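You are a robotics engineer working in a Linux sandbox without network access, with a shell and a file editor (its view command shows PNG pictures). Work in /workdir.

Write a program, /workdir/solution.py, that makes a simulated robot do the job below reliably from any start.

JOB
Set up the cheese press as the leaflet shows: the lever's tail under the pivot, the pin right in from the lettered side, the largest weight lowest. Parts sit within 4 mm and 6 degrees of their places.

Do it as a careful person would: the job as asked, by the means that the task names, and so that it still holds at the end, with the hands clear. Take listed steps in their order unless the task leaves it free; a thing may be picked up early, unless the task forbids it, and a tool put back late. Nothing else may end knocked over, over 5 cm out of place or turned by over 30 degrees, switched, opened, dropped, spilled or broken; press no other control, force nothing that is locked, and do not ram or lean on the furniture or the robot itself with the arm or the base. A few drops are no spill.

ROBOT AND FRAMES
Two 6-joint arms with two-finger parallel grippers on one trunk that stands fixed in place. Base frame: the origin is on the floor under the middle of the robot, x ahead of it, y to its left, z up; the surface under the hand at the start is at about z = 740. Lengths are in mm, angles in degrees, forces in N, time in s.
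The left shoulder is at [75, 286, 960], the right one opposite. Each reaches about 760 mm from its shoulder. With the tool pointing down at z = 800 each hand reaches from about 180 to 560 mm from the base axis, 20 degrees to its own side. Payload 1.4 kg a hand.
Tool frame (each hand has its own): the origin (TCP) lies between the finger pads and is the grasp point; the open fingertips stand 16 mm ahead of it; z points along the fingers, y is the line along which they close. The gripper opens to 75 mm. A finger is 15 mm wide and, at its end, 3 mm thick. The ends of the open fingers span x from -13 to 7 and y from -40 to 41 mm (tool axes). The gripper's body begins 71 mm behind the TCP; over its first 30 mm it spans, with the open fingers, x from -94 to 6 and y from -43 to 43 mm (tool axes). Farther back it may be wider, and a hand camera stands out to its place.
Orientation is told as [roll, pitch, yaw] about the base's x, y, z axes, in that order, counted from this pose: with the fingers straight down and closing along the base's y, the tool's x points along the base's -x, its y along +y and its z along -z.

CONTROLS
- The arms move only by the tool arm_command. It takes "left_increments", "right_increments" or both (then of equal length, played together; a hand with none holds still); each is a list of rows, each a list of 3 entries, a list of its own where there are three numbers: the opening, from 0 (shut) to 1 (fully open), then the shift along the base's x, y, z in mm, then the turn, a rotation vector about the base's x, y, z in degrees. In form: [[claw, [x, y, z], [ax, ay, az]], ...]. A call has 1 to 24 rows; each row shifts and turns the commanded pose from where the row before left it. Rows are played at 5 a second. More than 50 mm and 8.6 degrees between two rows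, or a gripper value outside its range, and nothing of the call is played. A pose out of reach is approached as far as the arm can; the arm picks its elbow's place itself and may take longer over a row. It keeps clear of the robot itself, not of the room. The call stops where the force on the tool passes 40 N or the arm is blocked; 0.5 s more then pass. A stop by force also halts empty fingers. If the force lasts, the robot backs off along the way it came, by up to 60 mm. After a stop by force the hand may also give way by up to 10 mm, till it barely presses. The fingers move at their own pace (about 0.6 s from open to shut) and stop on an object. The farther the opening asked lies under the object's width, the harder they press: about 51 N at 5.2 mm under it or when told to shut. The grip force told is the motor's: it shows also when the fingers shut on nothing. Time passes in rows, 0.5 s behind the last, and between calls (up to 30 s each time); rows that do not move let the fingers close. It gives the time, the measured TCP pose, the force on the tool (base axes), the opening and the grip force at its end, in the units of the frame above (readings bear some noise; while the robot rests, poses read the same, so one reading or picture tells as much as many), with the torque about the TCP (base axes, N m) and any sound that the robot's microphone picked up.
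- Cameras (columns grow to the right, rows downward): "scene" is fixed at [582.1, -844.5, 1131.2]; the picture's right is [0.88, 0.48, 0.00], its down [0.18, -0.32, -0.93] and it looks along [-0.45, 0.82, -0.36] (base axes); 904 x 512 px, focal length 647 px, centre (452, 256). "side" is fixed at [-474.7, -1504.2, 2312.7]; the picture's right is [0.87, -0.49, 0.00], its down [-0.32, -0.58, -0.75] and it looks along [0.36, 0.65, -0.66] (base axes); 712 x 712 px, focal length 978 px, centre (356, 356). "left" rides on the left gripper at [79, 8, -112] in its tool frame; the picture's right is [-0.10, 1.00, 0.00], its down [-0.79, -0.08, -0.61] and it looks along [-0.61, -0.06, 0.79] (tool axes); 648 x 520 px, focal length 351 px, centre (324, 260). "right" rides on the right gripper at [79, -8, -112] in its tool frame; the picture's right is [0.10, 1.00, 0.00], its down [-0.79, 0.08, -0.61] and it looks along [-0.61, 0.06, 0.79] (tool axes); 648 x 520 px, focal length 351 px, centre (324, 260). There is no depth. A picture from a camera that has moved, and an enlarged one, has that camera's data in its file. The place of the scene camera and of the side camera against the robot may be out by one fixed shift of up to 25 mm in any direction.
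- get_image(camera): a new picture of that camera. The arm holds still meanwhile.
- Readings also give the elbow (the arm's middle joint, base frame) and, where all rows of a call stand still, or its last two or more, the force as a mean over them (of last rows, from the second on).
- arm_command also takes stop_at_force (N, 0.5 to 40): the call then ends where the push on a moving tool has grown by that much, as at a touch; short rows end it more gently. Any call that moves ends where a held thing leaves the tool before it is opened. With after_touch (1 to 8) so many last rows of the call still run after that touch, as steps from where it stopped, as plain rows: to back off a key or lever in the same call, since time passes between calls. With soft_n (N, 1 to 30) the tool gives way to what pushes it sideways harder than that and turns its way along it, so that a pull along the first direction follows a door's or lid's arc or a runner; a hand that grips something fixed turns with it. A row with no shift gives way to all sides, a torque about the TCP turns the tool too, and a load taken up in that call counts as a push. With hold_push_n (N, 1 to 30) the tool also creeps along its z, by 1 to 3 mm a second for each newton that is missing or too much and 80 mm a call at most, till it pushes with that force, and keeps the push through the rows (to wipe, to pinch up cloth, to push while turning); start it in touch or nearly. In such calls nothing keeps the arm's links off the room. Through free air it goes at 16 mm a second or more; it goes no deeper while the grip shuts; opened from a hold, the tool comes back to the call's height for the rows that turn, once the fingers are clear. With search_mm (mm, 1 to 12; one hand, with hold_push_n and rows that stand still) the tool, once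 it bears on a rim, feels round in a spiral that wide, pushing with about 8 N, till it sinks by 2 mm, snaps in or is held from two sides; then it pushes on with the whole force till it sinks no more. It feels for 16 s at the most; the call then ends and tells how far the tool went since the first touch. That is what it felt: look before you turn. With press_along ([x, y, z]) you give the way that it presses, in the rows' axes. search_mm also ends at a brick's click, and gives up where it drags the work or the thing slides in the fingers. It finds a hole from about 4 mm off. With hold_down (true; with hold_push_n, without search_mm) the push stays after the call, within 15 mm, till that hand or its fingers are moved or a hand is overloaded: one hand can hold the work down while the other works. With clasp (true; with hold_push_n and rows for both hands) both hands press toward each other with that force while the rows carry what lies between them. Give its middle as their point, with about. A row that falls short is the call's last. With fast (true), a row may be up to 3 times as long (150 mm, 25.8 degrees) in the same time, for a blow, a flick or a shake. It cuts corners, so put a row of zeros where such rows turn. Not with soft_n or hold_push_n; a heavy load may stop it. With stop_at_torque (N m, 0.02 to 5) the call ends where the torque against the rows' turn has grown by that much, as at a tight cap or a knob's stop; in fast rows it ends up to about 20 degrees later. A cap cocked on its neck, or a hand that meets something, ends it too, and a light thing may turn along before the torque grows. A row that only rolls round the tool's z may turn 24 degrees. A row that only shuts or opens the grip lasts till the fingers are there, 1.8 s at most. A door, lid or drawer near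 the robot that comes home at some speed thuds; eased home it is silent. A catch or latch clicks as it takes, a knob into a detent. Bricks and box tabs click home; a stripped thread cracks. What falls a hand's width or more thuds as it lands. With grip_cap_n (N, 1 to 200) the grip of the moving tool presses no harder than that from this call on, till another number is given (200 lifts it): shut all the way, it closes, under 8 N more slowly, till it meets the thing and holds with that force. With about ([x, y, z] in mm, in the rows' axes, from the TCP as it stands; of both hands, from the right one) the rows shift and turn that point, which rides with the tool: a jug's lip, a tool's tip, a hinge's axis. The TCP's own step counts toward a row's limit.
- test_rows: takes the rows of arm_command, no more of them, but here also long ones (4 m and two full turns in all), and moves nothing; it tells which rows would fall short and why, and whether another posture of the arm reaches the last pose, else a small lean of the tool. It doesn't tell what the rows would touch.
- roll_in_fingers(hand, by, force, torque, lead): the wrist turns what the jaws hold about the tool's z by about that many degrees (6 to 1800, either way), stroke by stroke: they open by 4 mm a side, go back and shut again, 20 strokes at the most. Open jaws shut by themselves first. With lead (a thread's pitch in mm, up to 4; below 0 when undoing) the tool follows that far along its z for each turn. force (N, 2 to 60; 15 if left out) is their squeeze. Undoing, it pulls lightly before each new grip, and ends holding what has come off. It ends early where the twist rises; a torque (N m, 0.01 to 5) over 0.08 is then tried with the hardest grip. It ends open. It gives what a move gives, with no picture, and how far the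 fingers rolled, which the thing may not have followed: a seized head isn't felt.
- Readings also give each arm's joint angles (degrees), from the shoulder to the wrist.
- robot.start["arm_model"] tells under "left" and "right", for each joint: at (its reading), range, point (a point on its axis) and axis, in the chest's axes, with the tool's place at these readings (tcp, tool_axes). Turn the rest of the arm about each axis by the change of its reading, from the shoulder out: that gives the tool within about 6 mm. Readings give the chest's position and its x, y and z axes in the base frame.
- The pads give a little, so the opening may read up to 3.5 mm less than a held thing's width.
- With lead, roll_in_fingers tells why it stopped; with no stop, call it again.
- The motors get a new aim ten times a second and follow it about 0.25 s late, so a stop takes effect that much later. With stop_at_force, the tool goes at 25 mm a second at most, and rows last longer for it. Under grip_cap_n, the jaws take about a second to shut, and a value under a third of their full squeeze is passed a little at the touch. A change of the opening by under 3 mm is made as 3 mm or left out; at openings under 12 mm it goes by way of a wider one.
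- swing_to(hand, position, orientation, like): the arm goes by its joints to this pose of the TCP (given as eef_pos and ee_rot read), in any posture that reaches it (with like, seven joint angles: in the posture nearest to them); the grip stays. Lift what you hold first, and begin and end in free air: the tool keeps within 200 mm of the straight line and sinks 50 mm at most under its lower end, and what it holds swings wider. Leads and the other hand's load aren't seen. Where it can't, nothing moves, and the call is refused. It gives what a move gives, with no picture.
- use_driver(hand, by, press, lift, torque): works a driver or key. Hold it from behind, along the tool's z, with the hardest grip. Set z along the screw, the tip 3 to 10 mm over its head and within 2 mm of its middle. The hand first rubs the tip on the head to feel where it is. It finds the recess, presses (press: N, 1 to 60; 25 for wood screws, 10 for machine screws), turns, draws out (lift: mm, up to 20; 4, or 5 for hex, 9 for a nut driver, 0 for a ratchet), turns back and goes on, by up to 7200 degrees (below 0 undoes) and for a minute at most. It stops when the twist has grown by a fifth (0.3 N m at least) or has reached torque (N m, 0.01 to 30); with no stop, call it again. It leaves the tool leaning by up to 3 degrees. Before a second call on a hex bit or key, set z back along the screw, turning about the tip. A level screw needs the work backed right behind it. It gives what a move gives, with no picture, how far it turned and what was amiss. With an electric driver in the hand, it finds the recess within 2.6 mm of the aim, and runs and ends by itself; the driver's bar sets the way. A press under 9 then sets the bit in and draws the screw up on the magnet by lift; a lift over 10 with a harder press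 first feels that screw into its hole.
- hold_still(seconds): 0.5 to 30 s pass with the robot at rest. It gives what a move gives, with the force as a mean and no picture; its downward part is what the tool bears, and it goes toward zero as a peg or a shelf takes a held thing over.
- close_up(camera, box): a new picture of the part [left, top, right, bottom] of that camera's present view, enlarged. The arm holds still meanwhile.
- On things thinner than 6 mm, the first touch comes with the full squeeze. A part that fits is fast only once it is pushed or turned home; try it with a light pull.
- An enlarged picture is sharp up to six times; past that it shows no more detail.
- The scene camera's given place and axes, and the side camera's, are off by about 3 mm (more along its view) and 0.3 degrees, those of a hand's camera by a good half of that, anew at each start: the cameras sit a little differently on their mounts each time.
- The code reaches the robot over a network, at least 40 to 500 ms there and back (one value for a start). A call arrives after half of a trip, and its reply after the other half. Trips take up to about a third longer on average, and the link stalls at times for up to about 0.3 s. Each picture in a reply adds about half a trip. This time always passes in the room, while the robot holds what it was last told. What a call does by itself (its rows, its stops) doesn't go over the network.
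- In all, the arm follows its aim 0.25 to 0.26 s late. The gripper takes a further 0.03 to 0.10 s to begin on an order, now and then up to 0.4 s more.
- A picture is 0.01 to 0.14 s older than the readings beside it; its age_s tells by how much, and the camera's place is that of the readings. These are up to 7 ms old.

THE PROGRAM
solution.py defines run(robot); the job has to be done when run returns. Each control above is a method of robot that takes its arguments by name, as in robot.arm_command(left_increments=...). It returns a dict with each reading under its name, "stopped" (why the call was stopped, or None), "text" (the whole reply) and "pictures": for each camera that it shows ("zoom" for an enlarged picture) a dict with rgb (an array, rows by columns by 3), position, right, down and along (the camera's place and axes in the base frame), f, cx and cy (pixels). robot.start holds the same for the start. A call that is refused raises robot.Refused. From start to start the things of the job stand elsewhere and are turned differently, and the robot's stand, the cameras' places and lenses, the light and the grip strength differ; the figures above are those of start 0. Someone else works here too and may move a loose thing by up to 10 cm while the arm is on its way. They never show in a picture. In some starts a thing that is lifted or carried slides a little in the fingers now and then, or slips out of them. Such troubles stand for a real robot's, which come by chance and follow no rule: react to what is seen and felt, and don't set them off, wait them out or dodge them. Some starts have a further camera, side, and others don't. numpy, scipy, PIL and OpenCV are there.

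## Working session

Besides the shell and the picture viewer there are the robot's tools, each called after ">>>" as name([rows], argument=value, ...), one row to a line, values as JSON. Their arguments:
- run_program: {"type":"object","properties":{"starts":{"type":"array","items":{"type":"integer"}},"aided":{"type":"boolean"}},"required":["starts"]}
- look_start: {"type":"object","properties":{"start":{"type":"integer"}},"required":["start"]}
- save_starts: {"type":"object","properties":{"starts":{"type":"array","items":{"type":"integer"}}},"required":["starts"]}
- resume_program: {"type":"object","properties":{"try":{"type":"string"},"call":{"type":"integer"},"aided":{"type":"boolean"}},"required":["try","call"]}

Start 0 reads:
t: 0.0
left_eef_pos: [264.4, 68.8, 984.2]
left_ee_rot: [-0.6, -0.1, -0.5]
left_wrist_force: [-0.4, -0.1, 0.0]
left_torque: [-0.01, -0.01, -0.01]
left_opening: 75.0
left_gripper_force: 0.0
left_joint angles: [42.8, 14.4, 0.0, 87.3, 77.8, 89.7, 42.4]
left_elbow: [123.1, 242.0, 1215.8]
right_eef_pos: [309.3, -301.4, 982.7]
right_ee_rot: [-0.5, -0.5, 0.7]
right_wrist_force: [-0.8, 0.7, 0.1]
right_torque: [-0.04, 0.05, 0.01]
right_opening: 75.0
right_gripper_force: 0.1
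right_joint angles: [0.1, 4.1, 0.0, 99.7, 75.7, 90.5, -0.6]
right_elbow: [99.0, -300.0, 1223.2]
chest position: [-0.0, -0.0, 960.1]
chest axes: [[1.0, 0.0, 0.0], [0.0, 1.0, 0.0], [0.0, 0.0, 1.0]]
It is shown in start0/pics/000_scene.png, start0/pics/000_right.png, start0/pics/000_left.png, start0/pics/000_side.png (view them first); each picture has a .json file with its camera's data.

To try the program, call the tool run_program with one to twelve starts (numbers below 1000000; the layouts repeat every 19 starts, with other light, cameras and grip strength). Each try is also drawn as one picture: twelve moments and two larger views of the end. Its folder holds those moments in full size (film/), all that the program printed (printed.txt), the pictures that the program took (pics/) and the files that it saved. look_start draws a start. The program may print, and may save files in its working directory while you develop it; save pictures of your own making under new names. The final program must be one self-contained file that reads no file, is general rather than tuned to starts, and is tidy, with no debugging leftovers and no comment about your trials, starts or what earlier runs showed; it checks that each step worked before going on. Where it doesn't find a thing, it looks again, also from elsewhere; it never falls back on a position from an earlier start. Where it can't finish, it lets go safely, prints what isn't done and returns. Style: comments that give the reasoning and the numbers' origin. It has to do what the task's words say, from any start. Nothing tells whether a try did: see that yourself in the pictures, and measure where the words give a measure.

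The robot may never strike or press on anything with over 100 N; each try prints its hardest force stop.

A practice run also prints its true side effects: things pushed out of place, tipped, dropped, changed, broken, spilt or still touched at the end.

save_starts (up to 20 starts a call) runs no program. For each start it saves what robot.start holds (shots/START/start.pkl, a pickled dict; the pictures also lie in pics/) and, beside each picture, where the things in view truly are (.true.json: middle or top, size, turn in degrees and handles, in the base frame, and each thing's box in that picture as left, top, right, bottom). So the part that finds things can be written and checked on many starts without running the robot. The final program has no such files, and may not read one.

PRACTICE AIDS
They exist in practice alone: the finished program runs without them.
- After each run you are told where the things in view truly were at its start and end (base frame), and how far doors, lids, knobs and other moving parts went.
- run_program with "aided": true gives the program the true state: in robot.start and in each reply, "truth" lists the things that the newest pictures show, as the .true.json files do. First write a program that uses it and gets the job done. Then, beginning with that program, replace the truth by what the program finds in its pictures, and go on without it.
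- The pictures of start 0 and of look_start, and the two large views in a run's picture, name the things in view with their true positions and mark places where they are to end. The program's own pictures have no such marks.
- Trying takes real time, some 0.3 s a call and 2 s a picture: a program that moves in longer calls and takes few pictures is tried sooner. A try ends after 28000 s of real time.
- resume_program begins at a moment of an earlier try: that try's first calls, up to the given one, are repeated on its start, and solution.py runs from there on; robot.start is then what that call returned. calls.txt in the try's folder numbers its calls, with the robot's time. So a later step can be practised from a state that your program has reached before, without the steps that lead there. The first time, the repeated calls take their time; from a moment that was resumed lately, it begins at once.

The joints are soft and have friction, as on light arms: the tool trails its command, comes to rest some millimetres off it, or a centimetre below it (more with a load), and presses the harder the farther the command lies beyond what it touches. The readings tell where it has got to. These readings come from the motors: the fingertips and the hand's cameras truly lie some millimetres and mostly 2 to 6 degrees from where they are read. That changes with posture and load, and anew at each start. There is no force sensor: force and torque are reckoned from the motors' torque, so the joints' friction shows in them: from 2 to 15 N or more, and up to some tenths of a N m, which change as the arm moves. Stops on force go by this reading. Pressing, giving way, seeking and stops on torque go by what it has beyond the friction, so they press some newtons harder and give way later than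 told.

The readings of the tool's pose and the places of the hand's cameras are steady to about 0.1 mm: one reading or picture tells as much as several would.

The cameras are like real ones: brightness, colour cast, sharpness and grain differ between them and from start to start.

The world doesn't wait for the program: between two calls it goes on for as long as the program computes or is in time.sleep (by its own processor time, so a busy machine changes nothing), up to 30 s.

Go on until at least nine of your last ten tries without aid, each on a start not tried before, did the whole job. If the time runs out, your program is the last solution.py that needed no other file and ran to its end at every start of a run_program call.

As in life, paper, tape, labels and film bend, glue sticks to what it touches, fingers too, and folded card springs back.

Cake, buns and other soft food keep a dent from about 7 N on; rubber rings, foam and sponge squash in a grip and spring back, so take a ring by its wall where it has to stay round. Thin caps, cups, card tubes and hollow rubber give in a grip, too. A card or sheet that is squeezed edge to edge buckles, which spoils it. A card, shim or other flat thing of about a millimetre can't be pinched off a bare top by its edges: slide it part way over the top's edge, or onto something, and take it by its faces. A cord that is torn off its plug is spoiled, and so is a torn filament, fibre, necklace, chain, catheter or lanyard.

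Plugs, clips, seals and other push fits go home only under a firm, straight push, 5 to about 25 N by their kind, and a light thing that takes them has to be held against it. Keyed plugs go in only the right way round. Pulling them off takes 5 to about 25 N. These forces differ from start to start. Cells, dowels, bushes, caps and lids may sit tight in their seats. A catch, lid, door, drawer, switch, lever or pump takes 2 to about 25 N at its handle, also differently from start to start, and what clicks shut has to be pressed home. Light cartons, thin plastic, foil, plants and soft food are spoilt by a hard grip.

```bash
cd /workdir; ls -laR . | head -60; cat start0/pics/*.json
```

```text
.:
total 16
drwxr-xr-x  4 agent agent 4096 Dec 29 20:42 .
drwxr-xr-x 22 root  root  4096 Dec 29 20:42 ..
drwxr-xr-x  2 agent agent 4096 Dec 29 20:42 pics
drwxr-xr-x  3 agent agent 4096 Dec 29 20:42 start0

./pics:
total 8
drwxr-xr-x 2 agent agent 4096 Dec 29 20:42 .
drwxr-xr-x 4 agent agent 4096 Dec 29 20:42 ..

./start0:
total 12
drwxr-xr-x 3 agent agent 4096 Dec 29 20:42 .
drwxr-xr-x 4 agent agent 4096 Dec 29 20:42 ..
drwxr-xr-x 2 agent agent 4096 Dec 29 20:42 pics

./start0/pics:
total 2320
drwxr-xr-x 2 agent agent   4096 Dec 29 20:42 .
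drwxr-xr-x 3 agent agent   4096 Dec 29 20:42 ..
-rw-r--r-- 1 agent agent    197 Jan  1  1970 000_left.json
-rw-r--r-- 1 agent agent 462405 Jan  1  1970 000_left.png
-rw-r--r-- 1 agent agent    197 Jan  1  1970 000_right.json
-rw-r--r-- 1 agent agent 531856 Jan  1  1970 000_right.png
-rw-r--r-- 1 agent agent    196 Jan  1  1970 000_scene.json
-rw-r--r-- 1 agent agent 663876 Jan  1  1970 000_scene.png
-rw-r--r-- 1 agent agent    198 Jan  1  1970 000_side.json
-rw-r--r-- 1 agent agent 684376 Jan  1  1970 000_side.png
{"position": [185.9, 78.1, 1096.5], "right": [0.1043, 0.9945, -0.0082], "down": [0.7858, -0.0774, 0.6136], "along": [0.6096, -0.0705, -0.7895], "f": 351.0, "cx": 324.0, "cy": 260.0, "age_s": 0.018}{"position": [229.5, -309.2, 1094.4], "right": [-0.1101, 0.9939, -0.0084], "down": [0.7805, 0.0917, 0.6183], "along": [0.6153, 0.0614, -0.7859], "f": 351.0, "cx": 324.0, "cy": 260.0, "age_s": 0.03}{"position": [582.1, -844.5, 1131.2], "right": [0.8755, 0.4832, 0.0], "down": [0.1756, -0.3182, -0.9316], "along": [-0.4501, 0.8157, -0.3634], "f": 646.7, "cx": 452.0, "cy": 256.0, "age_s": 0.017}{"position": [-474.7, -1504.2, 2312.7], "right": [0.8728, -0.4881, 0.0], "down": [-0.3245, -0.5802, -0.7471], "along": [0.3647, 0.652, -0.6647], "f": 978.1, "cx": 356.0, "cy": 356.0, "age_s": 0.028}
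```

View /workdir/start0/pics/000_scene.png

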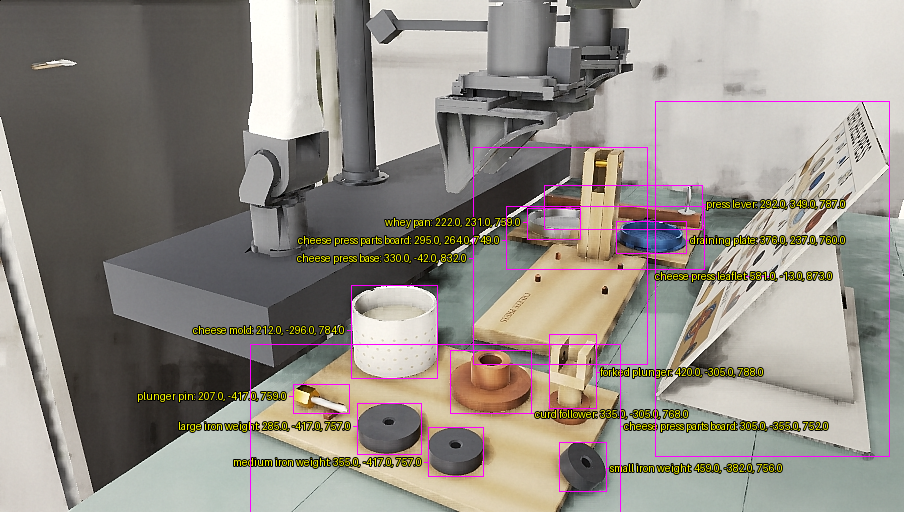

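View /workdir/start0/pics/000_right.png

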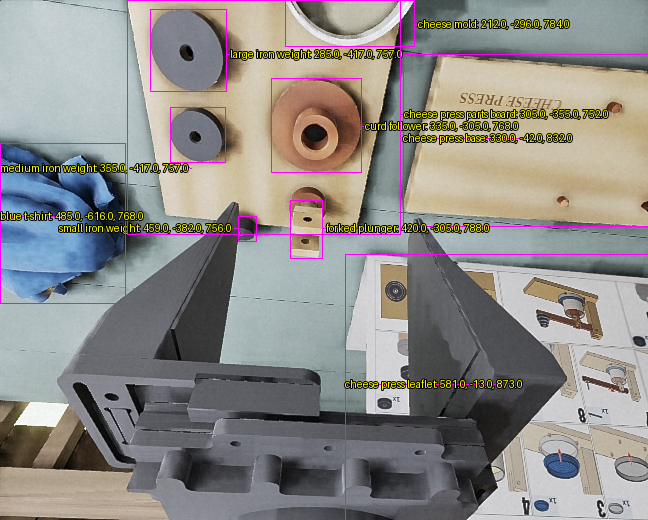

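View /workdir/start0/pics/000_left.png

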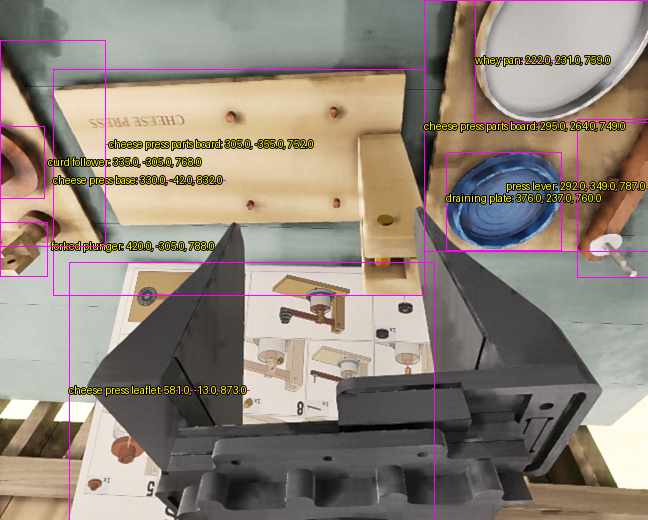

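View /workdir/start0/pics/000_side.png

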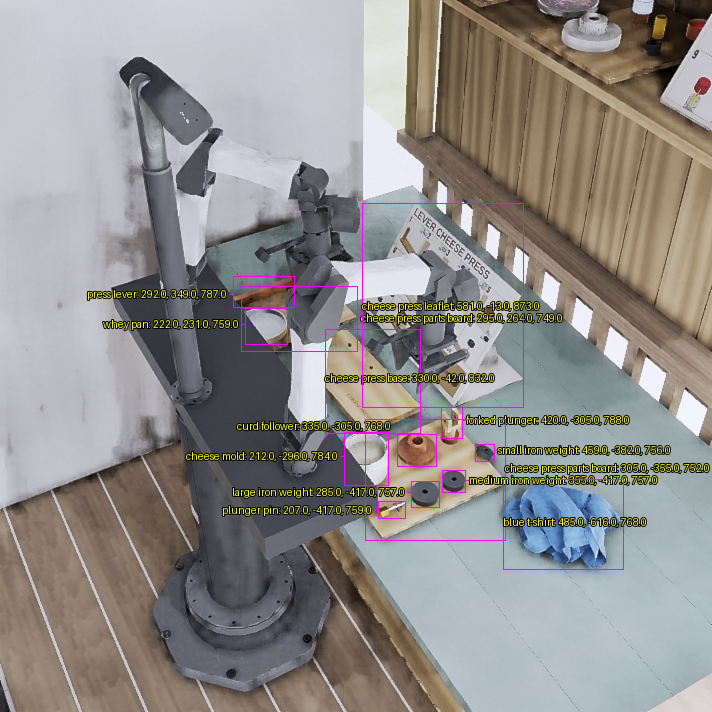

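>>> save_starts(starts=[0,1,2,3,4,5,6,7,8,9,10,11,12,13,14,15,16,17,18])

```text
shots/0: start.pkl, pics/000_scene.true.json, pics/000_right.true.json, pics/000_left.true.json, pics/000_side.true.json
shots/1: start.pkl, pics/000_scene.true.json, pics/000_right.true.json, pics/000_left.true.json, pics/000_side.true.json
shots/2: start.pkl, pics/000_scene.true.json, pics/000_right.true.json, pics/000_left.true.json, pics/000_side.true.json
shots/3: start.pkl, pics/000_scene.true.json, pics/000_right.true.json, pics/000_left.true.json, pics/000_side.true.json
shots/4: start.pkl, pics/000_scene.true.json, pics/000_right.true.json, pics/000_left.true.json, pics/000_side.true.json
shots/5: start.pkl, pics/000_scene.true.json, pics/000_right.true.json, pics/000_left.true.json, pics/000_side.true.json
shots/6: start.pkl, pics/000_scene.true.json, pics/000_right.true.json, pics/000_left.true.json, pics/000_side.true.json
shots/7: start.pkl, pics/000_scene.true.json, pics/000_right.true.json, pics/000_left.true.json, pics/000_side.true.json
shots/8: start.pkl, pics/000_scene.true.json, pics/000_right.true.json, pics/000_left.true.json, pics/000_side.true.json
shots/9: start.pkl, pics/000_scene.true.json, pics/000_right.true.json, pics/000_left.true.json, pics/000_side.true.json
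shots/10: start.pkl, pics/000_scene.true.json, pics/000_right.true.json, pics/000_left.true.json, pics/000_side.true.json
shots/11: start.pkl, pics/000_scene.true.json, pics/000_right.true.json, pics/000_left.true.json, pics/000_side.true.json
shots/12: start.pkl, pics/000_scene.true.json, pics/000_right.true.json, pics/000_left.true.json, pics/000_side.true.json
shots/13: start.pkl, pics/000_scene.true.json, pics/000_right.true.json, pics/000_left.true.json, pics/000_side.true.json
shots/14: start.pkl, pics/000_scene.true.json, pics/000_right.true.json, pics/000_left.true.json, pics/000_side.true.json
shots/15: start.pkl, pics/000_scene.true.json, pics/000_right.true.json, pics/000_left.true.json, pics/000_side.true.json
shots/16: start.pkl, pics/000_scene.true.json, pics/000_right.true.json, pics/000_left.true.json, pics/000_side.true.json
shots/17: start.pkl, pics/000_scene.true.json, pics/000_right.true.json, pics/000_left.true.json, pics/000_side.true.json
shots/18: start.pkl, pics/000_scene.true.json, pics/000_right.true.json, pics/000_left.true.json, pics/000_side.true.json
```

```bash
cd /workdir; nproc; free -g; python3 -V; python3 -c "import numpy, scipy, cv2, PIL; print(numpy.__version__, scipy.__version__, cv2.__version__, PIL.__version__)"; pip list 2>/dev/null | head -60; which gcc g++ cc
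```

```text
2
               total        used        free      shared  buff/cache   available
Mem:               3           0           3           0           0           3
Swap:              0           0           0
Python 3.13.15
2.3.5 1.16.1 4.12.0 12.3.0which: no gcc in (/usr/local/sbin:/usr/local/bin:/usr/sbin:/usr/bin:/sbin:/bin)
which: no g++ in (/usr/local/sbin:/usr/local/bin:/usr/sbin:/usr/bin:/sbin:/bin)
which: no cc in (/usr/local/sbin:/usr/local/bin:/usr/sbin:/usr/bin:/sbin:/bin)
```

```bash
cd /workdir; ls shots/0 shots/0/pics; cat shots/0/pics/000_scene.true.json; echo; python3 -c "
import pickle
s=pickle.load(open('shots/0/start.pkl','rb'))
for k,v in s.items():
    if k=='pictures': print({c:{kk:(vv if kk!='rgb' else vv.shape) for kk,vv in p.items()} for c,p in v.items()})
    else: print(k,repr(v))
"
```

```text
shots/0:
pics
start.pkl

shots/0/pics:
000_left.json
000_left.png
000_left.true.json
000_right.json
000_right.png
000_right.true.json
000_scene.json
000_scene.png
000_scene.true.json
000_side.json
000_side.png
000_side.true.json
{"time_s": 0.0, "things": [{"name": "cheese press base", "centre": [330.0, -42.0, 832.0], "size": [320.0, 150.0, 185.0], "yaw": -87.0, "tilt": 0, "foot_top_z": [740.0, 925.0], "box": [473, 147, 647, 364]}, {"name": "whey pan", "centre": [222.0, 231.0, 759.0], "size": [124.0, 124.0, 18.0], "yaw": -88.0, "tilt": 0, "foot_top_z": [750.0, 768.0], "box": [527, 208, 580, 239]}, {"name": "draining plate", "centre": [376.0, 237.0, 760.0], "size": [115.0, 115.0, 20.0], "yaw": -88.0, "tilt": 0, "foot_top_z": [750.0, 770.0], "box": [616, 221, 686, 253]}, {"name": "cheese mold", "centre": [212.0, -296.0, 784.0], "size": [93.0, 93.0, 68.0], "yaw": -31.0, "tilt": 0, "foot_top_z": [750.0, 818.0], "box": [351, 285, 437, 378]}, {"name":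 "curd follower", "centre": [335.0, -305.0, 768.0], "size": [84.0, 84.0, 36.0], "yaw": -90.0, "tilt": 0, "foot_top_z": [750.0, 786.0], "box": [450, 350, 531, 413]}, {"name": "forked plunger", "centre": [420.0, -305.0, 788.0], "size": [28.0, 34.0, 76.0], "yaw": -90.0, "tilt": 0, "foot_top_z": [750.0, 826.0], "box": [549, 334, 596, 408]}, {"name": "press lever", "centre": [292.0, 349.0, 787.0], "size": [292.0, 30.0, 74.0], "yaw": 2.0, "tilt": 0, "foot_top_z": [750.0, 824.0], "box": [544, 185, 702, 229]}, {"name": "plunger pin", "centre": [207.0, -417.0, 759.0], "size": [18.0, 21.0, 60.0], "yaw": -90.0, "tilt": 90, "foot_top_z": [745.0, 773.0], "box": [293, 384, 349, 413]}, {"name": "large iron weight", "centre": [285.0, -417.0, 757.0], "size": [58.0, 58.0, 14.0], "yaw": -90.0, "tilt": 0, "foot_top_z": [750.0, 764.0], "box": [357, 403, 421, 454]}, {"name": "medium iron weight", "centre": [355.0, -417.0, 757.0], "size": [48.0, 48.0, 14.0], "yaw": -90.0, "tilt": 0, "foot_top_z": [750.0, 764.0], "box": [428, 427, 483, 476]}, {"name": "small iron weight", "centre": [459.0, -382.0, 756.0], "size": [38.0, 38.0, 14.0], "yaw": 131.0, "tilt": 32, "foot_top_z": [736.0, 776.0], "box": [559, 442, 606, 491]}, {"name": "cheese press parts board", "centre": [305.0, -355.0, 752.0], "size": [220.0, 300.0, 24.0], "yaw": -90.0, "tilt": 0, "foot_top_z": [740.0, 764.0], "box": [250, 344, 620, 512]}, {"name": "cheese press parts board", "centre": [295.0, 264.0, 749.0], "size": [220.0, 300.0, 18.0], "yaw": -88.0, "tilt": 0, "foot_top_z": [740.0, 758.0], "box": [506, 206, 704, 269]}, {"name": "cheese press leaflet", "centre": [581.0, -13.0, 873.0], "size": [420.0, 193.0, 265.0], "yaw": -90.0, "tilt": 0, "foot_top_z": [740.0, 1005.0], "box": [655, 101, 889, 456]}, {"name": "blue t-shirt", "centre":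 [485.0, -616.0, 768.0], "corners": [[394.0, -538.0, 753.0], [469.0, -727.0, 751.0], [602.0, -664.0, 747.0], [490.0, -516.0, 778.0]], "top_z": 813.0, "own_corners": [[422.0, -598.0, 742.0], [451.0, -685.0, 742.0], [481.0, -712.0, 741.0], [441.0, -534.0, 741.0]], "lies_open": 0.2, "neck": [585.0, -637.0, 742.0]}]}
stopped None
text 't: 0.0\nleft_eef_pos: [264.4, 68.8, 984.2]\nleft_ee_rot: [-0.6, -0.1, -0.5]\nleft_wrist_force: [-0.4, -0.1, 0.0]\nleft_torque: [-0.01, -0.01, -0.01]\nleft_opening: 75.0\nleft_gripper_force: 0.0\nleft_joint angles: [42.8, 14.4, 0.0, 87.3, 77.8, 89.7, 42.4]\nleft_elbow: [123.1, 242.0, 1215.8]\nright_eef_pos: [309.3, -301.4, 982.7]\nright_ee_rot: [-0.5, -0.5, 0.7]\nright_wrist_force: [-0.8, 0.7, 0.1]\nright_torque: [-0.04, 0.05, 0.01]\nright_opening: 75.0\nright_gripper_force: 0.1\nright_joint angles: [0.1, 4.1, 0.0, 99.7, 75.7, 90.5, -0.6]\nright_elbow: [99.0, -300.0, 1223.2]\nchest position: [-0.0, -0.0, 960.1]\nchest axes: [[1.0, 0.0, 0.0], [0.0, 1.0, 0.0], [0.0, 0.0, 1.0]]'
t 0.0
left_eef_pos [264.4, 68.8, 984.2]
left_ee_rot [-0.6, -0.1, -0.5]
left_wrist_force [-0.4, -0.1, 0.0]
left_torque [-0.01, -0.01, -0.01]
left_opening 75.0
left_gripper_force 0.0
left_joint angles [42.8, 14.4, 0.0, 87.3, 77.8, 89.7, 42.4]
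left_elbow [123.1, 242.0, 1215.8]
right_eef_pos [309.3, -301.4, 982.7]
right_ee_rot [-0.5, -0.5, 0.7]
right_wrist_force [-0.8, 0.7, 0.1]
right_torque [-0.04, 0.05, 0.01]
right_opening 75.0
right_gripper_force 0.1
right_joint angles [0.1, 4.1, 0.0, 99.7, 75.7, 90.5, -0.6]
right_elbow [99.0, -300.0, 1223.2]
chest position [-0.0, -0.0, 960.1]
chest axes [[1.0, 0.0, 0.0], [0.0, 1.0, 0.0], [0.0, 0.0, 1.0]]
{'scene': {'position': array([ 582.1, -844.5, 1131.2]), 'right': array([0.8755, 0.4832, 0.    ]), 'down': array([ 0.1756, -0.3182, -0.9316]), 'along': array([-0.4501,  0.8157, -0.3634]), 'f': 646.7, 'cx': 452.0, 'cy': 256.0, 'age_s': 0.017, 'rgb': (512, 904, 3)}, 'right': {'position': array([ 229.5, -309.2, 1094.4]), 'right': array([-0.1101,  0.9939, -0.0084]), 'down': array([0.7805, 0.0917, 0.6183]), 'along': array([ 0.6153,  0.0614, -0.7859]), 'f': 351.0, 'cx': 324.0, 'cy': 260.0, 'age_s': 0.03, 'rgb': (520, 648, 3)}, 'left': {'position': array([ 185.9,   78.1, 1096.5]), 'right': array([ 0.1043,  0.9945, -0.0082]), 'down': array([ 0.7858, -0.0774,  0.6136]), 'along': array([ 0.6096, -0.0705, -0.7895]), 'f': 351.0, 'cx': 324.0, 'cy': 260.0, 'age_s': 0.018, 'rgb': (520, 648, 3)}, 'side': {'position': array([ -474.7, -1504.2,  2312.7]), 'right': array([ 0.8728, -0.4881,  0.    ]), 'down': array([-0.3245, -0.5802, -0.7471]), 'along': array([ 0.3647,  0.652 , -0.6647]), 'f': 978.1, 'cx': 356.0, 'cy': 356.0, 'age_s': 0.028, 'rgb': (712, 712, 3)}}
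arm_model {'left': {'at': [42.83, 14.44, 0.0, 87.29, 77.84, 89.65, 42.37], 'range': [[-148.0, 173.0], [-88.0, 118.0], [0.0, 0.0], [2.0, 175.0], [-88.0, 88.0], [2.0, 178.0], [-118.0, 118.0]], 'point': [[60.0, 300.0, -40.9], [74.7, 286.4, 0.0], [74.7, 286.4, 0.0], [122.9, 241.6, 255.7], [307.8, 70.3, 264.6], [337.2, 43.1, 190.9], [308.3, 69.6, 155.3]], 'axis': [[0.0, 0.0, -1.0], [0.6798, 0.7334, 0.0], [0.0, 0.0, 0.0], [0.6798, 0.7334, 0.0], [0.6798, 0.7334, 0.0], [0.7334, -0.6798, 0.0076], [-0.0014, 0.0096, 1.0]], 'slides': [False, False, False, False, False, False, False], 'tcp': [264.5, 68.7, 24.3], 'tool_axes': [[-1.0, 0.008, -0.0015], [0.008, 0.9999, -0.0096], [0.0014, -0.0096, -1.0]]}, 'right': {'at': [0.1, 4.11, 0.0, 99.65, 75.73, 90.54, -0.57], 'range': [[-148.0, 173.0], [-88.0, 118.0], [0.0, 0.0], [2.0, 175.0], [-88.0, 88.0], [2.0, 178.0], [-118.0, 118.0]], 'point': [[60.0, -300.0, -40.9], [80.0, -299.9, 0.0], [80.0, -299.9, 0.0], [98.9, -299.9, 263.3], [351.2, -299.4, 263.3], [391.3, -299.4, 189.7], [352.1, -299.8, 154.0]], 'axis': [[0.0, 0.0, 1.0], [-0.0018, 1.0, 0.0], [0.0, 0.0, 0.0], [-0.0018, 1.0, 0.0], [-0.0018, 1.0, 0.0], [-1.0, -0.0018, -0.009], [0.009, -0.0093, -0.9999]], 'slides': [False, False, False, False, False, False, False], 'tcp': [309.3, -301.5, 22.6], 'tool_axes': [[-0.9999, -0.0117, -0.0089], [-0.0116, 0.9999, -0.0094], [0.009, -0.0093, -0.9999]]}}
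```

```bash
cd /workdir; cat > show_truth.py <<'E'
import json,glob,pickle,sys
for s in map(int,sys.argv[1:]):
    th={}
    for f in glob.glob(f'shots/{s}/pics/*.true.json'):
        for t in json.load(open(f))['things']:
            th[(t['name'],tuple(t.get('centre',t.get('top',[0]))))]=t
    st=pickle.load(open(f'shots/{s}/start.pkl','rb'))
    print('==',s,list(st['pictures']),st['left_eef_pos'],st['right_eef_pos'],st['chest position'])
    out=[]
    for k,t in sorted(th.items()):
        n=t['name'].replace('cheese press ','').replace(' iron weight','')
        out.append(f"{n} {[int(x) for x in t.get('centre',[])]} {[int(x) for x in t.get('size',[])]} y{t.get('yaw')}"+(f" T{t.get('tilt')}" if t.get('tilt') else ''))
    print('; '.join(out).replace(', ',',').replace('.0',''))
E
python3 show_truth.py 1 2 3 4 5 6 7 8 9 10
```

```text
== 1 ['scene', 'right', 'left', 'side'] [298.1, 155.2, 983.8] [264.7, -451.5, 982.3] [-0.1, -0.1, 959.9]
blue t-shirt [635,-516,768] [] yNone; cheese mold [338,-193,784] [93,93,68] y87; base [448,54,832] [320,150,185] y-99; parts board [449,356,749] [220,300,18] y-90; parts board [455,-255,752] [220,300,24] y-90; curd follower [485,-205,768] [84,84,36] y-90; draining plate [519,340,760] [115,115,20] y-84; forked plunger [570,-205,788] [28,34,76] y-90; large [435,-317,757] [58,58,14] y-90; medium [505,-317,757] [48,48,14] y-90; plunger pin [357,-317,759] [18,21,60] y-90 T90; press lever [449,441,787] [292,30,74] y0; small [574,-307,757] [38,38,14] y-99; whey pan [374,327,759] [124,124,18] y-90
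== 2 ['scene', 'right', 'left', 'side'] [316.6, 108.3, 984.2] [235.0, -493.4, 983.7] [0.1, 0.0, 960.0]
cheese mold [391,-301,784] [93,93,68] y35; base [506,-51,832] [320,150,185] y-88; parts board [495,265,749] [220,300,18] y-92; parts board [505,-355,752] [220,300,24] y-90; curd follower [551,-282,768] [84,84,36] y108; draining plate [574,232,760] [115,115,20] y-92; forked plunger [650,-343,788] [28,34,76] y-26; large [485,-417,757] [58,58,14] y-90; medium [555,-417,757] [48,48,14] y-90; plunger pin [407,-417,759] [18,21,60] y-90 T90; press lever [497,350,787] [292,30,74] y-2; small [644,-435,757] [38,38,14] y148; whey pan [419,237,759] [124,124,18] y-92
== 3 ['scene', 'right', 'left', 'side'] [286.2, 421.5, 983.1] [228.4, -497.9, 983.9] [0.0, 0.1, 960.0]
cheese mold [403,-307,784] [93,93,68] y-177; base [491,-71,832] [320,150,185] y-5; parts board [471,246,749] [220,300,18] y-90; parts board [505,-355,752] [220,300,24] y-90; curd follower [535,-305,768] [84,84,36] y-90; draining plate [551,215,760] [115,115,20] y-90; forked plunger [620,-305,788] [28,34,76] y-90; large [485,-417,757] [58,58,14] y-90; medium [555,-417,757] [48,48,14] y-90; plunger pin [407,-417,759] [18,21,60] y-90 T90; press lever [471,331,787] [292,30,74] y0; small [632,-361,757] [38,38,14] y32; whey pan [386,211,759] [124,124,18] y-57
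== 4 ['scene', 'right', 'left', 'side'] [265.2, 72.4, 984.7] [234.8, -488.5, 983.8] [0.2, -0.1, 960.1]
cheese mold [386,-268,784] [93,93,68] y88; base [438,-51,832] [320,150,185] y176; parts board [444,265,749] [220,300,18] y-99; parts board [457,-297,752] [220,300,24] y-90; curd follower [488,-247,768] [84,84,36] y-90; draining plate [519,223,760] [115,115,20] y-99; forked plunger [573,-248,788] [28,34,76] y-90; large [437,-359,757] [58,58,14] y-90; medium [507,-359,757] [48,48,14] y-90; plunger pin [359,-359,759] [18,21,60] y-90 T90; press lever [456,349,787] [292,30,74] y-9; small [567,-360,757] [38,38,14] y-90; whey pan [340,240,759] [124,124,18] y-56
== 5 ['scene', 'right', 'left', 'side'] [305.3, 136.0, 1008.9] [269.3, -453.8, 984.6] [0.0, -0.1, 959.9]
blue t-shirt [635,-466,768] [] yNone; cheese mold [325,-166,784] [93,93,68] y-12; base [446,40,832] [320,150,185] y-1; parts board [448,409,749] [220,300,18] y-93; parts board [455,-205,752] [220,300,24] y-90; curd follower [485,-155,768] [84,84,36] y-90; draining plate [504,275,757] [115,115,20] y174 T7; forked plunger [570,-155,788] [28,34,76] y-90; large [435,-267,757] [58,58,14] y-90; medium [505,-267,757] [48,48,14] y-90; plunger pin [357,-267,759] [18,21,60] y-90 T90; press lever [451,494,787] [292,30,74] y-3; small [584,-277,757] [38,38,14] y-49; whey pan [371,383,759] [124,124,18] y-93
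== 6 ['scene', 'right', 'left', 'side'] [303.9, 139.5, 985.0] [260.7, -459.2, 983.9] [-0.1, 0.1, 960.0]
blue t-shirt [635,-516,768] [] yNone; cheese mold [370,-210,784] [93,93,68] y-90; base [437,53,832] [320,150,185] y-169; leaflet [722,107,873] [420,193,265] y-90; parts board [434,369,749] [220,300,18] y-85; parts board [455,-255,752] [220,300,24] y-90; curd follower [484,-188,768] [84,84,36] y-111; draining plate [522,290,760] [115,115,20] y1; forked plunger [570,-205,788] [28,34,76] y-90; large [435,-317,757] [58,58,14] y-90; medium [505,-317,757] [48,48,14] y-90; plunger pin [357,-317,759] [18,21,60] y-90 T90; press lever [425,454,787] [292,30,74] y5; small [594,-329,757] [38,38,14] y-177; whey pan [369,322,759] [124,124,18] y-71
== 7 ['scene', 'right', 'left', 'side'] [269.6, 51.4, 984.1] [216.9, -504.7, 983.5] [-0.0, 0.0, 960.0]
blue t-shirt [535,-616,768] [] yNone; cheese mold [270,-310,784] [93,93,68] y-90; base [357,-66,832] [320,150,185] y-91; leaflet [625,-82,873] [420,193,265] y-90; parts board [335,256,749] [220,300,18] y-94; parts board [355,-355,752] [220,300,24] y-90; curd follower [408,-308,768] [84,84,36] y4; draining plate [413,221,760] [115,115,20] y-94; forked plunger [487,-340,788] [28,34,76] y-137; large [335,-417,757] [58,58,14] y-90; medium [405,-417,757] [48,48,14] y-90; plunger pin [257,-417,759] [18,21,60] y-90 T90; press lever [341,341,787] [292,30,74] y-4; small [489,-425,757] [38,38,14] y147; whey pan [258,232,759] [124,124,18] y-94
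== 8 ['scene', 'right', 'left', 'side'] [263.0, 72.3, 1017.9] [222.5, -502.1, 983.7] [0.0, 0.1, 960.0]
blue t-shirt [535,-616,768] [] yNone; cheese mold [238,-304,784] [93,93,68] y-137; base [384,-50,832] [320,150,185] y-90; leaflet [629,-38,873] [420,193,265] y-93; parts board [340,268,749] [220,300,18] y-85; parts board [355,-355,752] [220,300,24] y-90; curd follower [385,-305,768] [84,84,36] y-90; draining plate [422,245,760] [115,115,20] y-85; forked plunger [482,-355,788] [28,34,76] y-55; large [335,-417,757] [58,58,14] y-90; medium [405,-417,757] [48,48,14] y-90; plunger pin [257,-417,759] [18,21,60] y-90 T90; press lever [332,353,787] [292,30,74] y5; small [478,-432,757] [38,38,14] y165; whey pan [267,232,759] [124,124,18] y-85
== 9 ['scene', 'right', 'left', 'side'] [267.3, 62.7, 984.0] [227.9, -494.6, 1033.1] [0.1, -0.0, 959.9]
cheese mold [320,-310,784] [93,93,68] y-90; base [430,-45,832] [320,150,185] y-87; parts board [398,267,749] [220,300,18] y-91; parts board [405,-355,752] [220,300,24] y-90; curd follower [435,-305,768] [84,84,36] y-90; draining plate [477,236,760] [115,115,20] y-91; forked plunger [528,-335,788] [28,34,76] y19; large [385,-417,757] [58,58,14] y-90; medium [457,-404,757] [48,48,14] y77; plunger pin [307,-417,759] [18,21,60] y-90 T90; press lever [398,352,787] [292,30,74] y-1; small [528,-413,757] [38,38,14] y-94; whey pan [322,238,759] [124,124,18] y-91
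== 10 ['scene', 'right', 'left', 'side'] [295.2, 156.8, 985.1] [266.8, -451.3, 984.6] [-0.1, -0.0, 959.8]
blue t-shirt [635,-516,768] [] yNone; cheese mold [333,-193,784] [93,93,68] y-60; base [437,97,832] [320,150,185] y5; parts board [436,351,749] [220,300,18] y-85; parts board [455,-255,752] [220,300,24] y-90; curd follower [485,-205,768] [84,84,36] y-90; draining plate [518,327,760] [115,115,20] y-85; forked plunger [570,-205,788] [28,34,76] y-90; large [435,-317,757] [58,58,14] y-90; medium [505,-317,757] [48,48,14] y-90; plunger pin [357,-317,759] [18,21,60] y-90 T90; press lever [428,435,787] [292,30,74] y5; small [595,-269,757] [38,38,14] y168; whey pan [362,285,759] [124,124,18] y-90
```

```bash
cd /workdir; python3 -c "
from PIL import Image
ims=[Image.open(f'shots/{s}/pics/000_scene.png') for s in range(1,10)]
print([i.size for i in ims])
W=640;H=380
m=Image.new('RGB',(W*3,H*3))
for k,i in enumerate(ims):
    i.thumbnail((W,H)); m.paste(i,((k%3)*W,(k//3)*H))
m.save('m.png')
"
```

```text
[(904, 512), (904, 512), (904, 512), (904, 512), (904, 512), (904, 512), (904, 512), (904, 512), (904, 512)]
```

View /workdir/m.png

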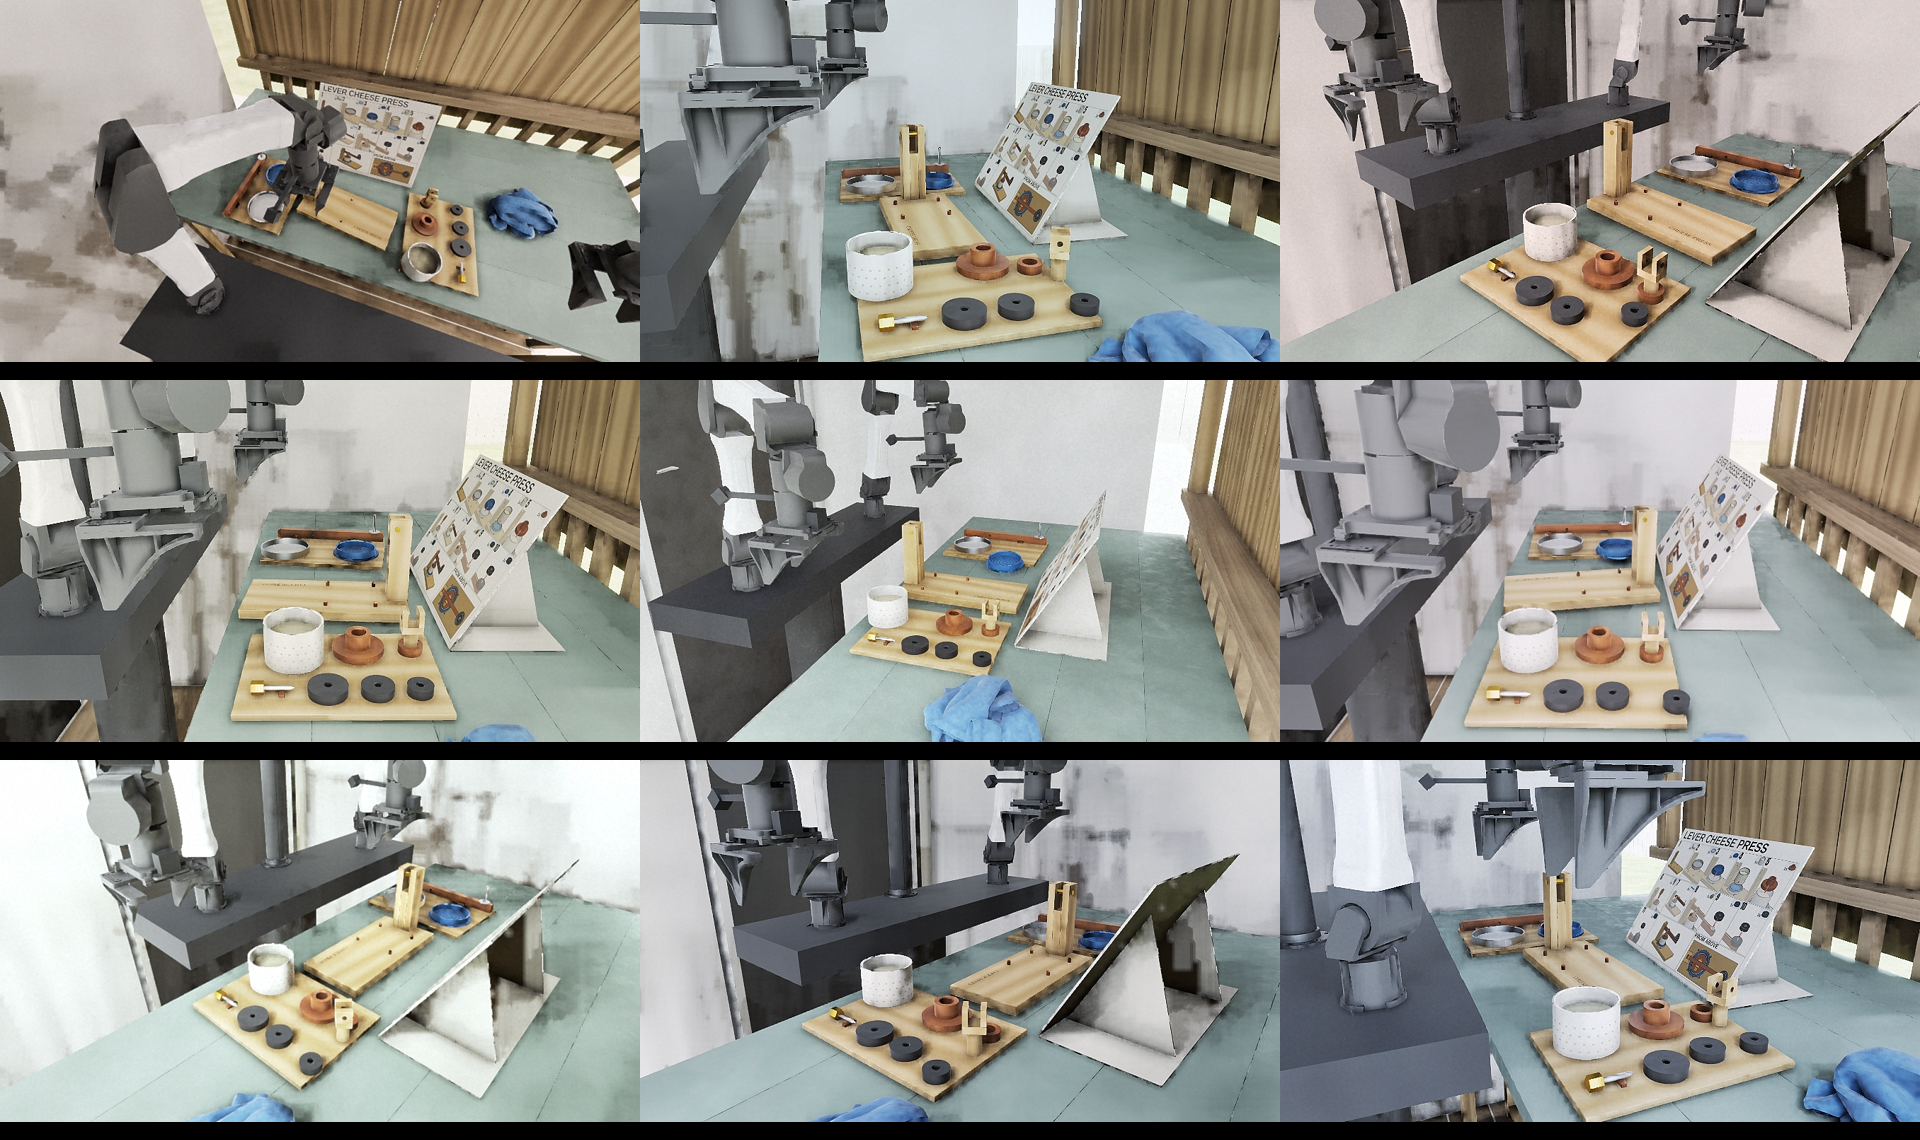

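```bash
cd /workdir; python3 show_truth.py 11 12 13 14 15 16 17 18 | sed 's/ \[[0-9]*,[0-9]*,[0-9]*\] y/ y/g'; python3 -c "
from PIL import Image
ims=[Image.open(f'shots/{s}/pics/000_scene.png') for s in range(10,19)]
W=600;H=340
m=Image.new('RGB',(W*3,H*3))
for k,i in enumerate(ims):
    i.thumbnail((W,H)); m.paste(i,((k%3)*W,(k//3)*H))
m.save('m.png')
"
```

```text
== 11 ['scene', 'right', 'left', 'side'] [268.6, 60.6, 984.9] [212.3, -511.4, 984.9] [0.0, 0.0, 960.2]
blue t-shirt [585,-616,768] [] yNone; cheese mold [296,-289,784] y139; base [385,-99,832] y-178; parts board [377,224,749] y-91; parts board [405,-355,752] y-90; curd follower [435,-305,768] y-90; draining plate [457,193,760] y-91; forked plunger [545,-354,788] y57; large [385,-417,757] y-90; medium [455,-417,757] y-90; plunger pin [307,-417,759] y-90 T90; press lever [377,309,787] y-1; small [548,-417,757] y-93; whey pan [300,162,759] y-18
== 12 ['scene', 'right', 'left', 'side'] [255.6, 464.1, 1033.1] [264.5, -457.4, 982.7] [0.1, -0.0, 960.0]
cheese mold [389,-215,784] y19; base [528,50,832] y-87; parts board [491,353,749] y-89; parts board [505,-255,752] y-90; curd follower [535,-205,768] y-90; draining plate [571,325,760] y-89; forked plunger [628,-234,788] y-104; large [485,-317,757] y-90; medium [555,-317,757] y-90; plunger pin [407,-317,759] y-90 T90; press lever [488,438,787] y1; small [615,-317,757] y-90; whey pan [416,322,759] y-89
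== 13 ['scene', 'right', 'left', 'side'] [289.7, 166.0, 1025.8] [268.5, -451.5, 983.4] [0.0, 0.0, 959.9]
blue t-shirt [635,-516,768] [] yNone; cheese mold [369,-217,784] y-88; base [483,60,832] y-92; parts board [448,357,749] y-89; parts board [456,-258,752] y-88; curd follower [488,-196,768] y7; draining plate [516,323,760] y176; forked plunger [569,-203,788] y-88; large [439,-321,757] y-88; medium [509,-318,757] y-88; plunger pin [361,-324,759] y-88 T90; press lever [446,442,787] y1; small [602,-259,757] y46; whey pan [364,305,759] y88
== 14 ['scene', 'right', 'left', 'side'] [262.8, 75.5, 984.3] [228.4, -497.8, 983.7] [0.2, 0.0, 959.9]
blue t-shirt [585,-616,768] [] yNone; cheese mold [315,-315,784] y-86; base [402,-55,832] y-92; parts board [401,268,749] y-90; parts board [403,-354,752] y-86; curd follower [429,-302,768] y-86; draining plate [481,238,760] y-90; forked plunger [514,-297,788] y-86; large [387,-417,757] y-86; medium [457,-413,757] y-86; plunger pin [309,-423,759] y-86 T90; press lever [400,353,787] y0; small [541,-385,757] y-124; whey pan [318,230,759] y-135
== 15 ['scene', 'right', 'left', 'side'] [292.8, 407.2, 1006.3] [215.8, -509.1, 983.8] [-0.2, -0.1, 960.1]
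cheese mold [420,-360,784] y-90; base [528,-115,832] y-90; parts board [489,211,749] y-88; parts board [505,-405,752] y-90; curd follower [535,-355,768] y-90; draining plate [571,160,760] y-19; forked plunger [620,-355,788] y-90; large [485,-467,757] y-90; medium [555,-467,757] y-90; plunger pin [407,-467,759] y-90 T90; press lever [486,296,787] y2; small [615,-425,757] y165; whey pan [415,179,759] y-88
== 16 ['scene', 'right', 'left', 'side'] [268.9, 57.8, 983.8] [229.5, -495.3, 984.2] [-0.1, -0.0, 959.9]
cheese mold [341,-303,784] y-142; base [428,-58,832] y-93; parts board [442,258,749] y-84; parts board [455,-355,752] y-90; curd follower [485,-305,768] y-90; draining plate [524,236,760] y-84; forked plunger [601,-335,788] y-43; large [435,-417,757] y-90; medium [505,-417,757] y-90; plunger pin [357,-417,759] y-90 T90; press lever [432,343,787] y6; small [598,-407,757] y173; whey pan [370,221,759] y-84
== 17 ['scene', 'right', 'left', 'side'] [274.6, 8.3, 984.3] [293.2, -265.4, 983.8] [-0.1, -0.1, 959.9]
cheese mold [270,-360,784] y-90; base [395,-96,832] y-79; leaflet [631,-97,873] y-91; parts board [349,215,749] y-95; parts board [355,-405,752] y-90; curd follower [385,-355,768] y-90; draining plate [426,179,760] y-95; forked plunger [470,-355,788] y-90; large [335,-467,757] y-90; medium [405,-467,757] y-90; plunger pin [257,-467,759] y-90 T90; press lever [354,300,787] y-5; small [465,-467,757] y-90; whey pan [243,198,759] y84
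== 18 ['scene', 'right', 'left', 'side'] [315.2, 240.4, 984.0] [280.3, -426.9, 983.7] [0.1, -0.1, 960.0]
blue t-shirt [535,-466,768] [] yNone; cheese mold [270,-160,784] y-90; base [344,97,832] y-100; leaflet [638,65,873] y-86; parts board [355,-205,752] y-90; parts board [355,405,749] y-90; curd follower [385,-155,768] y-90; draining plate [410,364,760] y14; forked plunger [479,-211,788] y149; large [335,-267,757] y-90; medium [433,-282,757] y105; plunger pin [257,-267,759] y-90 T90; press lever [354,490,787] y0; small [496,-273,757] y-88; whey pan [250,365,759] y1
```

View /workdir/m.png

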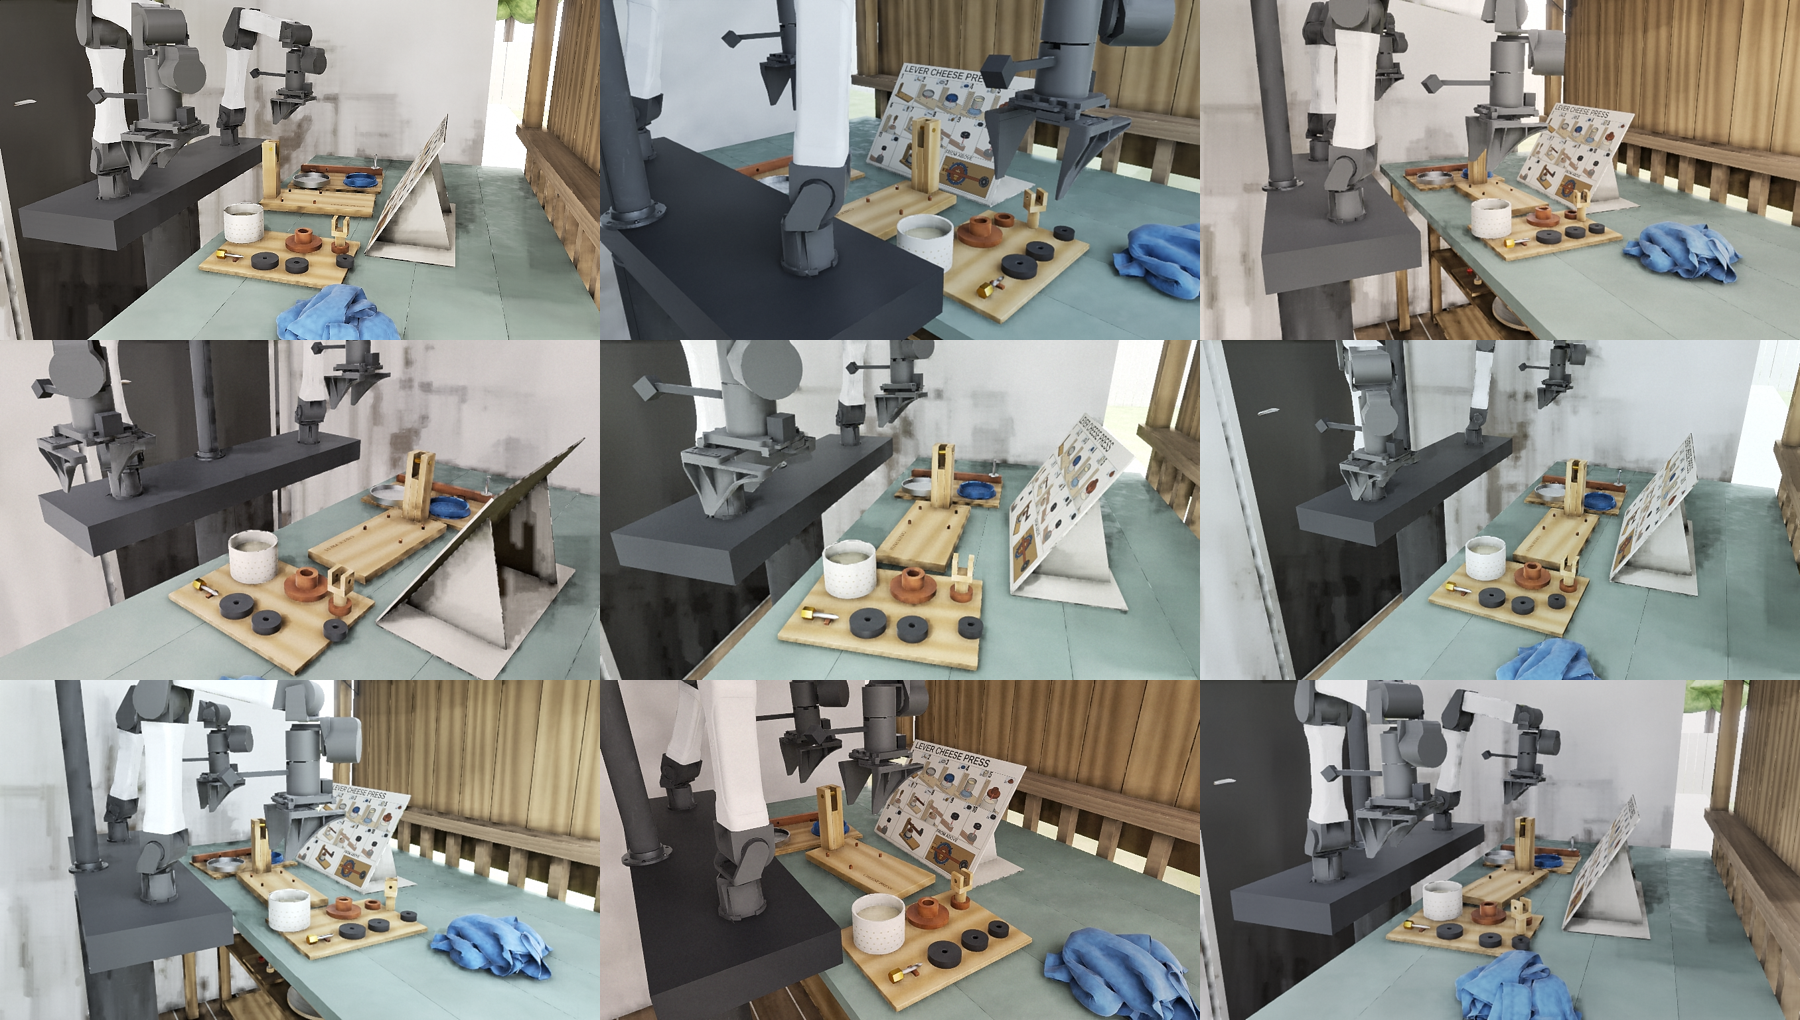

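```bash
cd /workdir; cat > solution.py <<'E'
import numpy as np, os, sys, time
from PIL import Image
def run(robot):
    print(os.getcwd(), sys.version, [a for a in dir(robot) if not a.startswith('_')])
    print(robot.start.keys())
    # scene close-ups of the leaflet
    for i,box in enumerate([[430,110,640,280],[430,110,540,200],[520,120,630,210],[430,170,540,260],[510,180,620,270]]):
        r=robot.close_up(camera='scene',box=box)
        p=r['pictures']['zoom']
        print({k:(v if k!='rgb' else v.shape) for k,v in p.items()})
    print(r['text'])
    r=robot.arm_command(left_increments=[[1,[0,20,0],[0,0,0]]]*10)
    print(r.keys(), list(r['pictures'])); print(r['text'])
    for i,box in enumerate([[430,110,640,280],[430,110,540,200],[520,120,630,210],[430,170,540,260],[510,180,620,270]]):
        r=robot.close_up(camera='scene',box=box)
E
```

```text
(no output)
```

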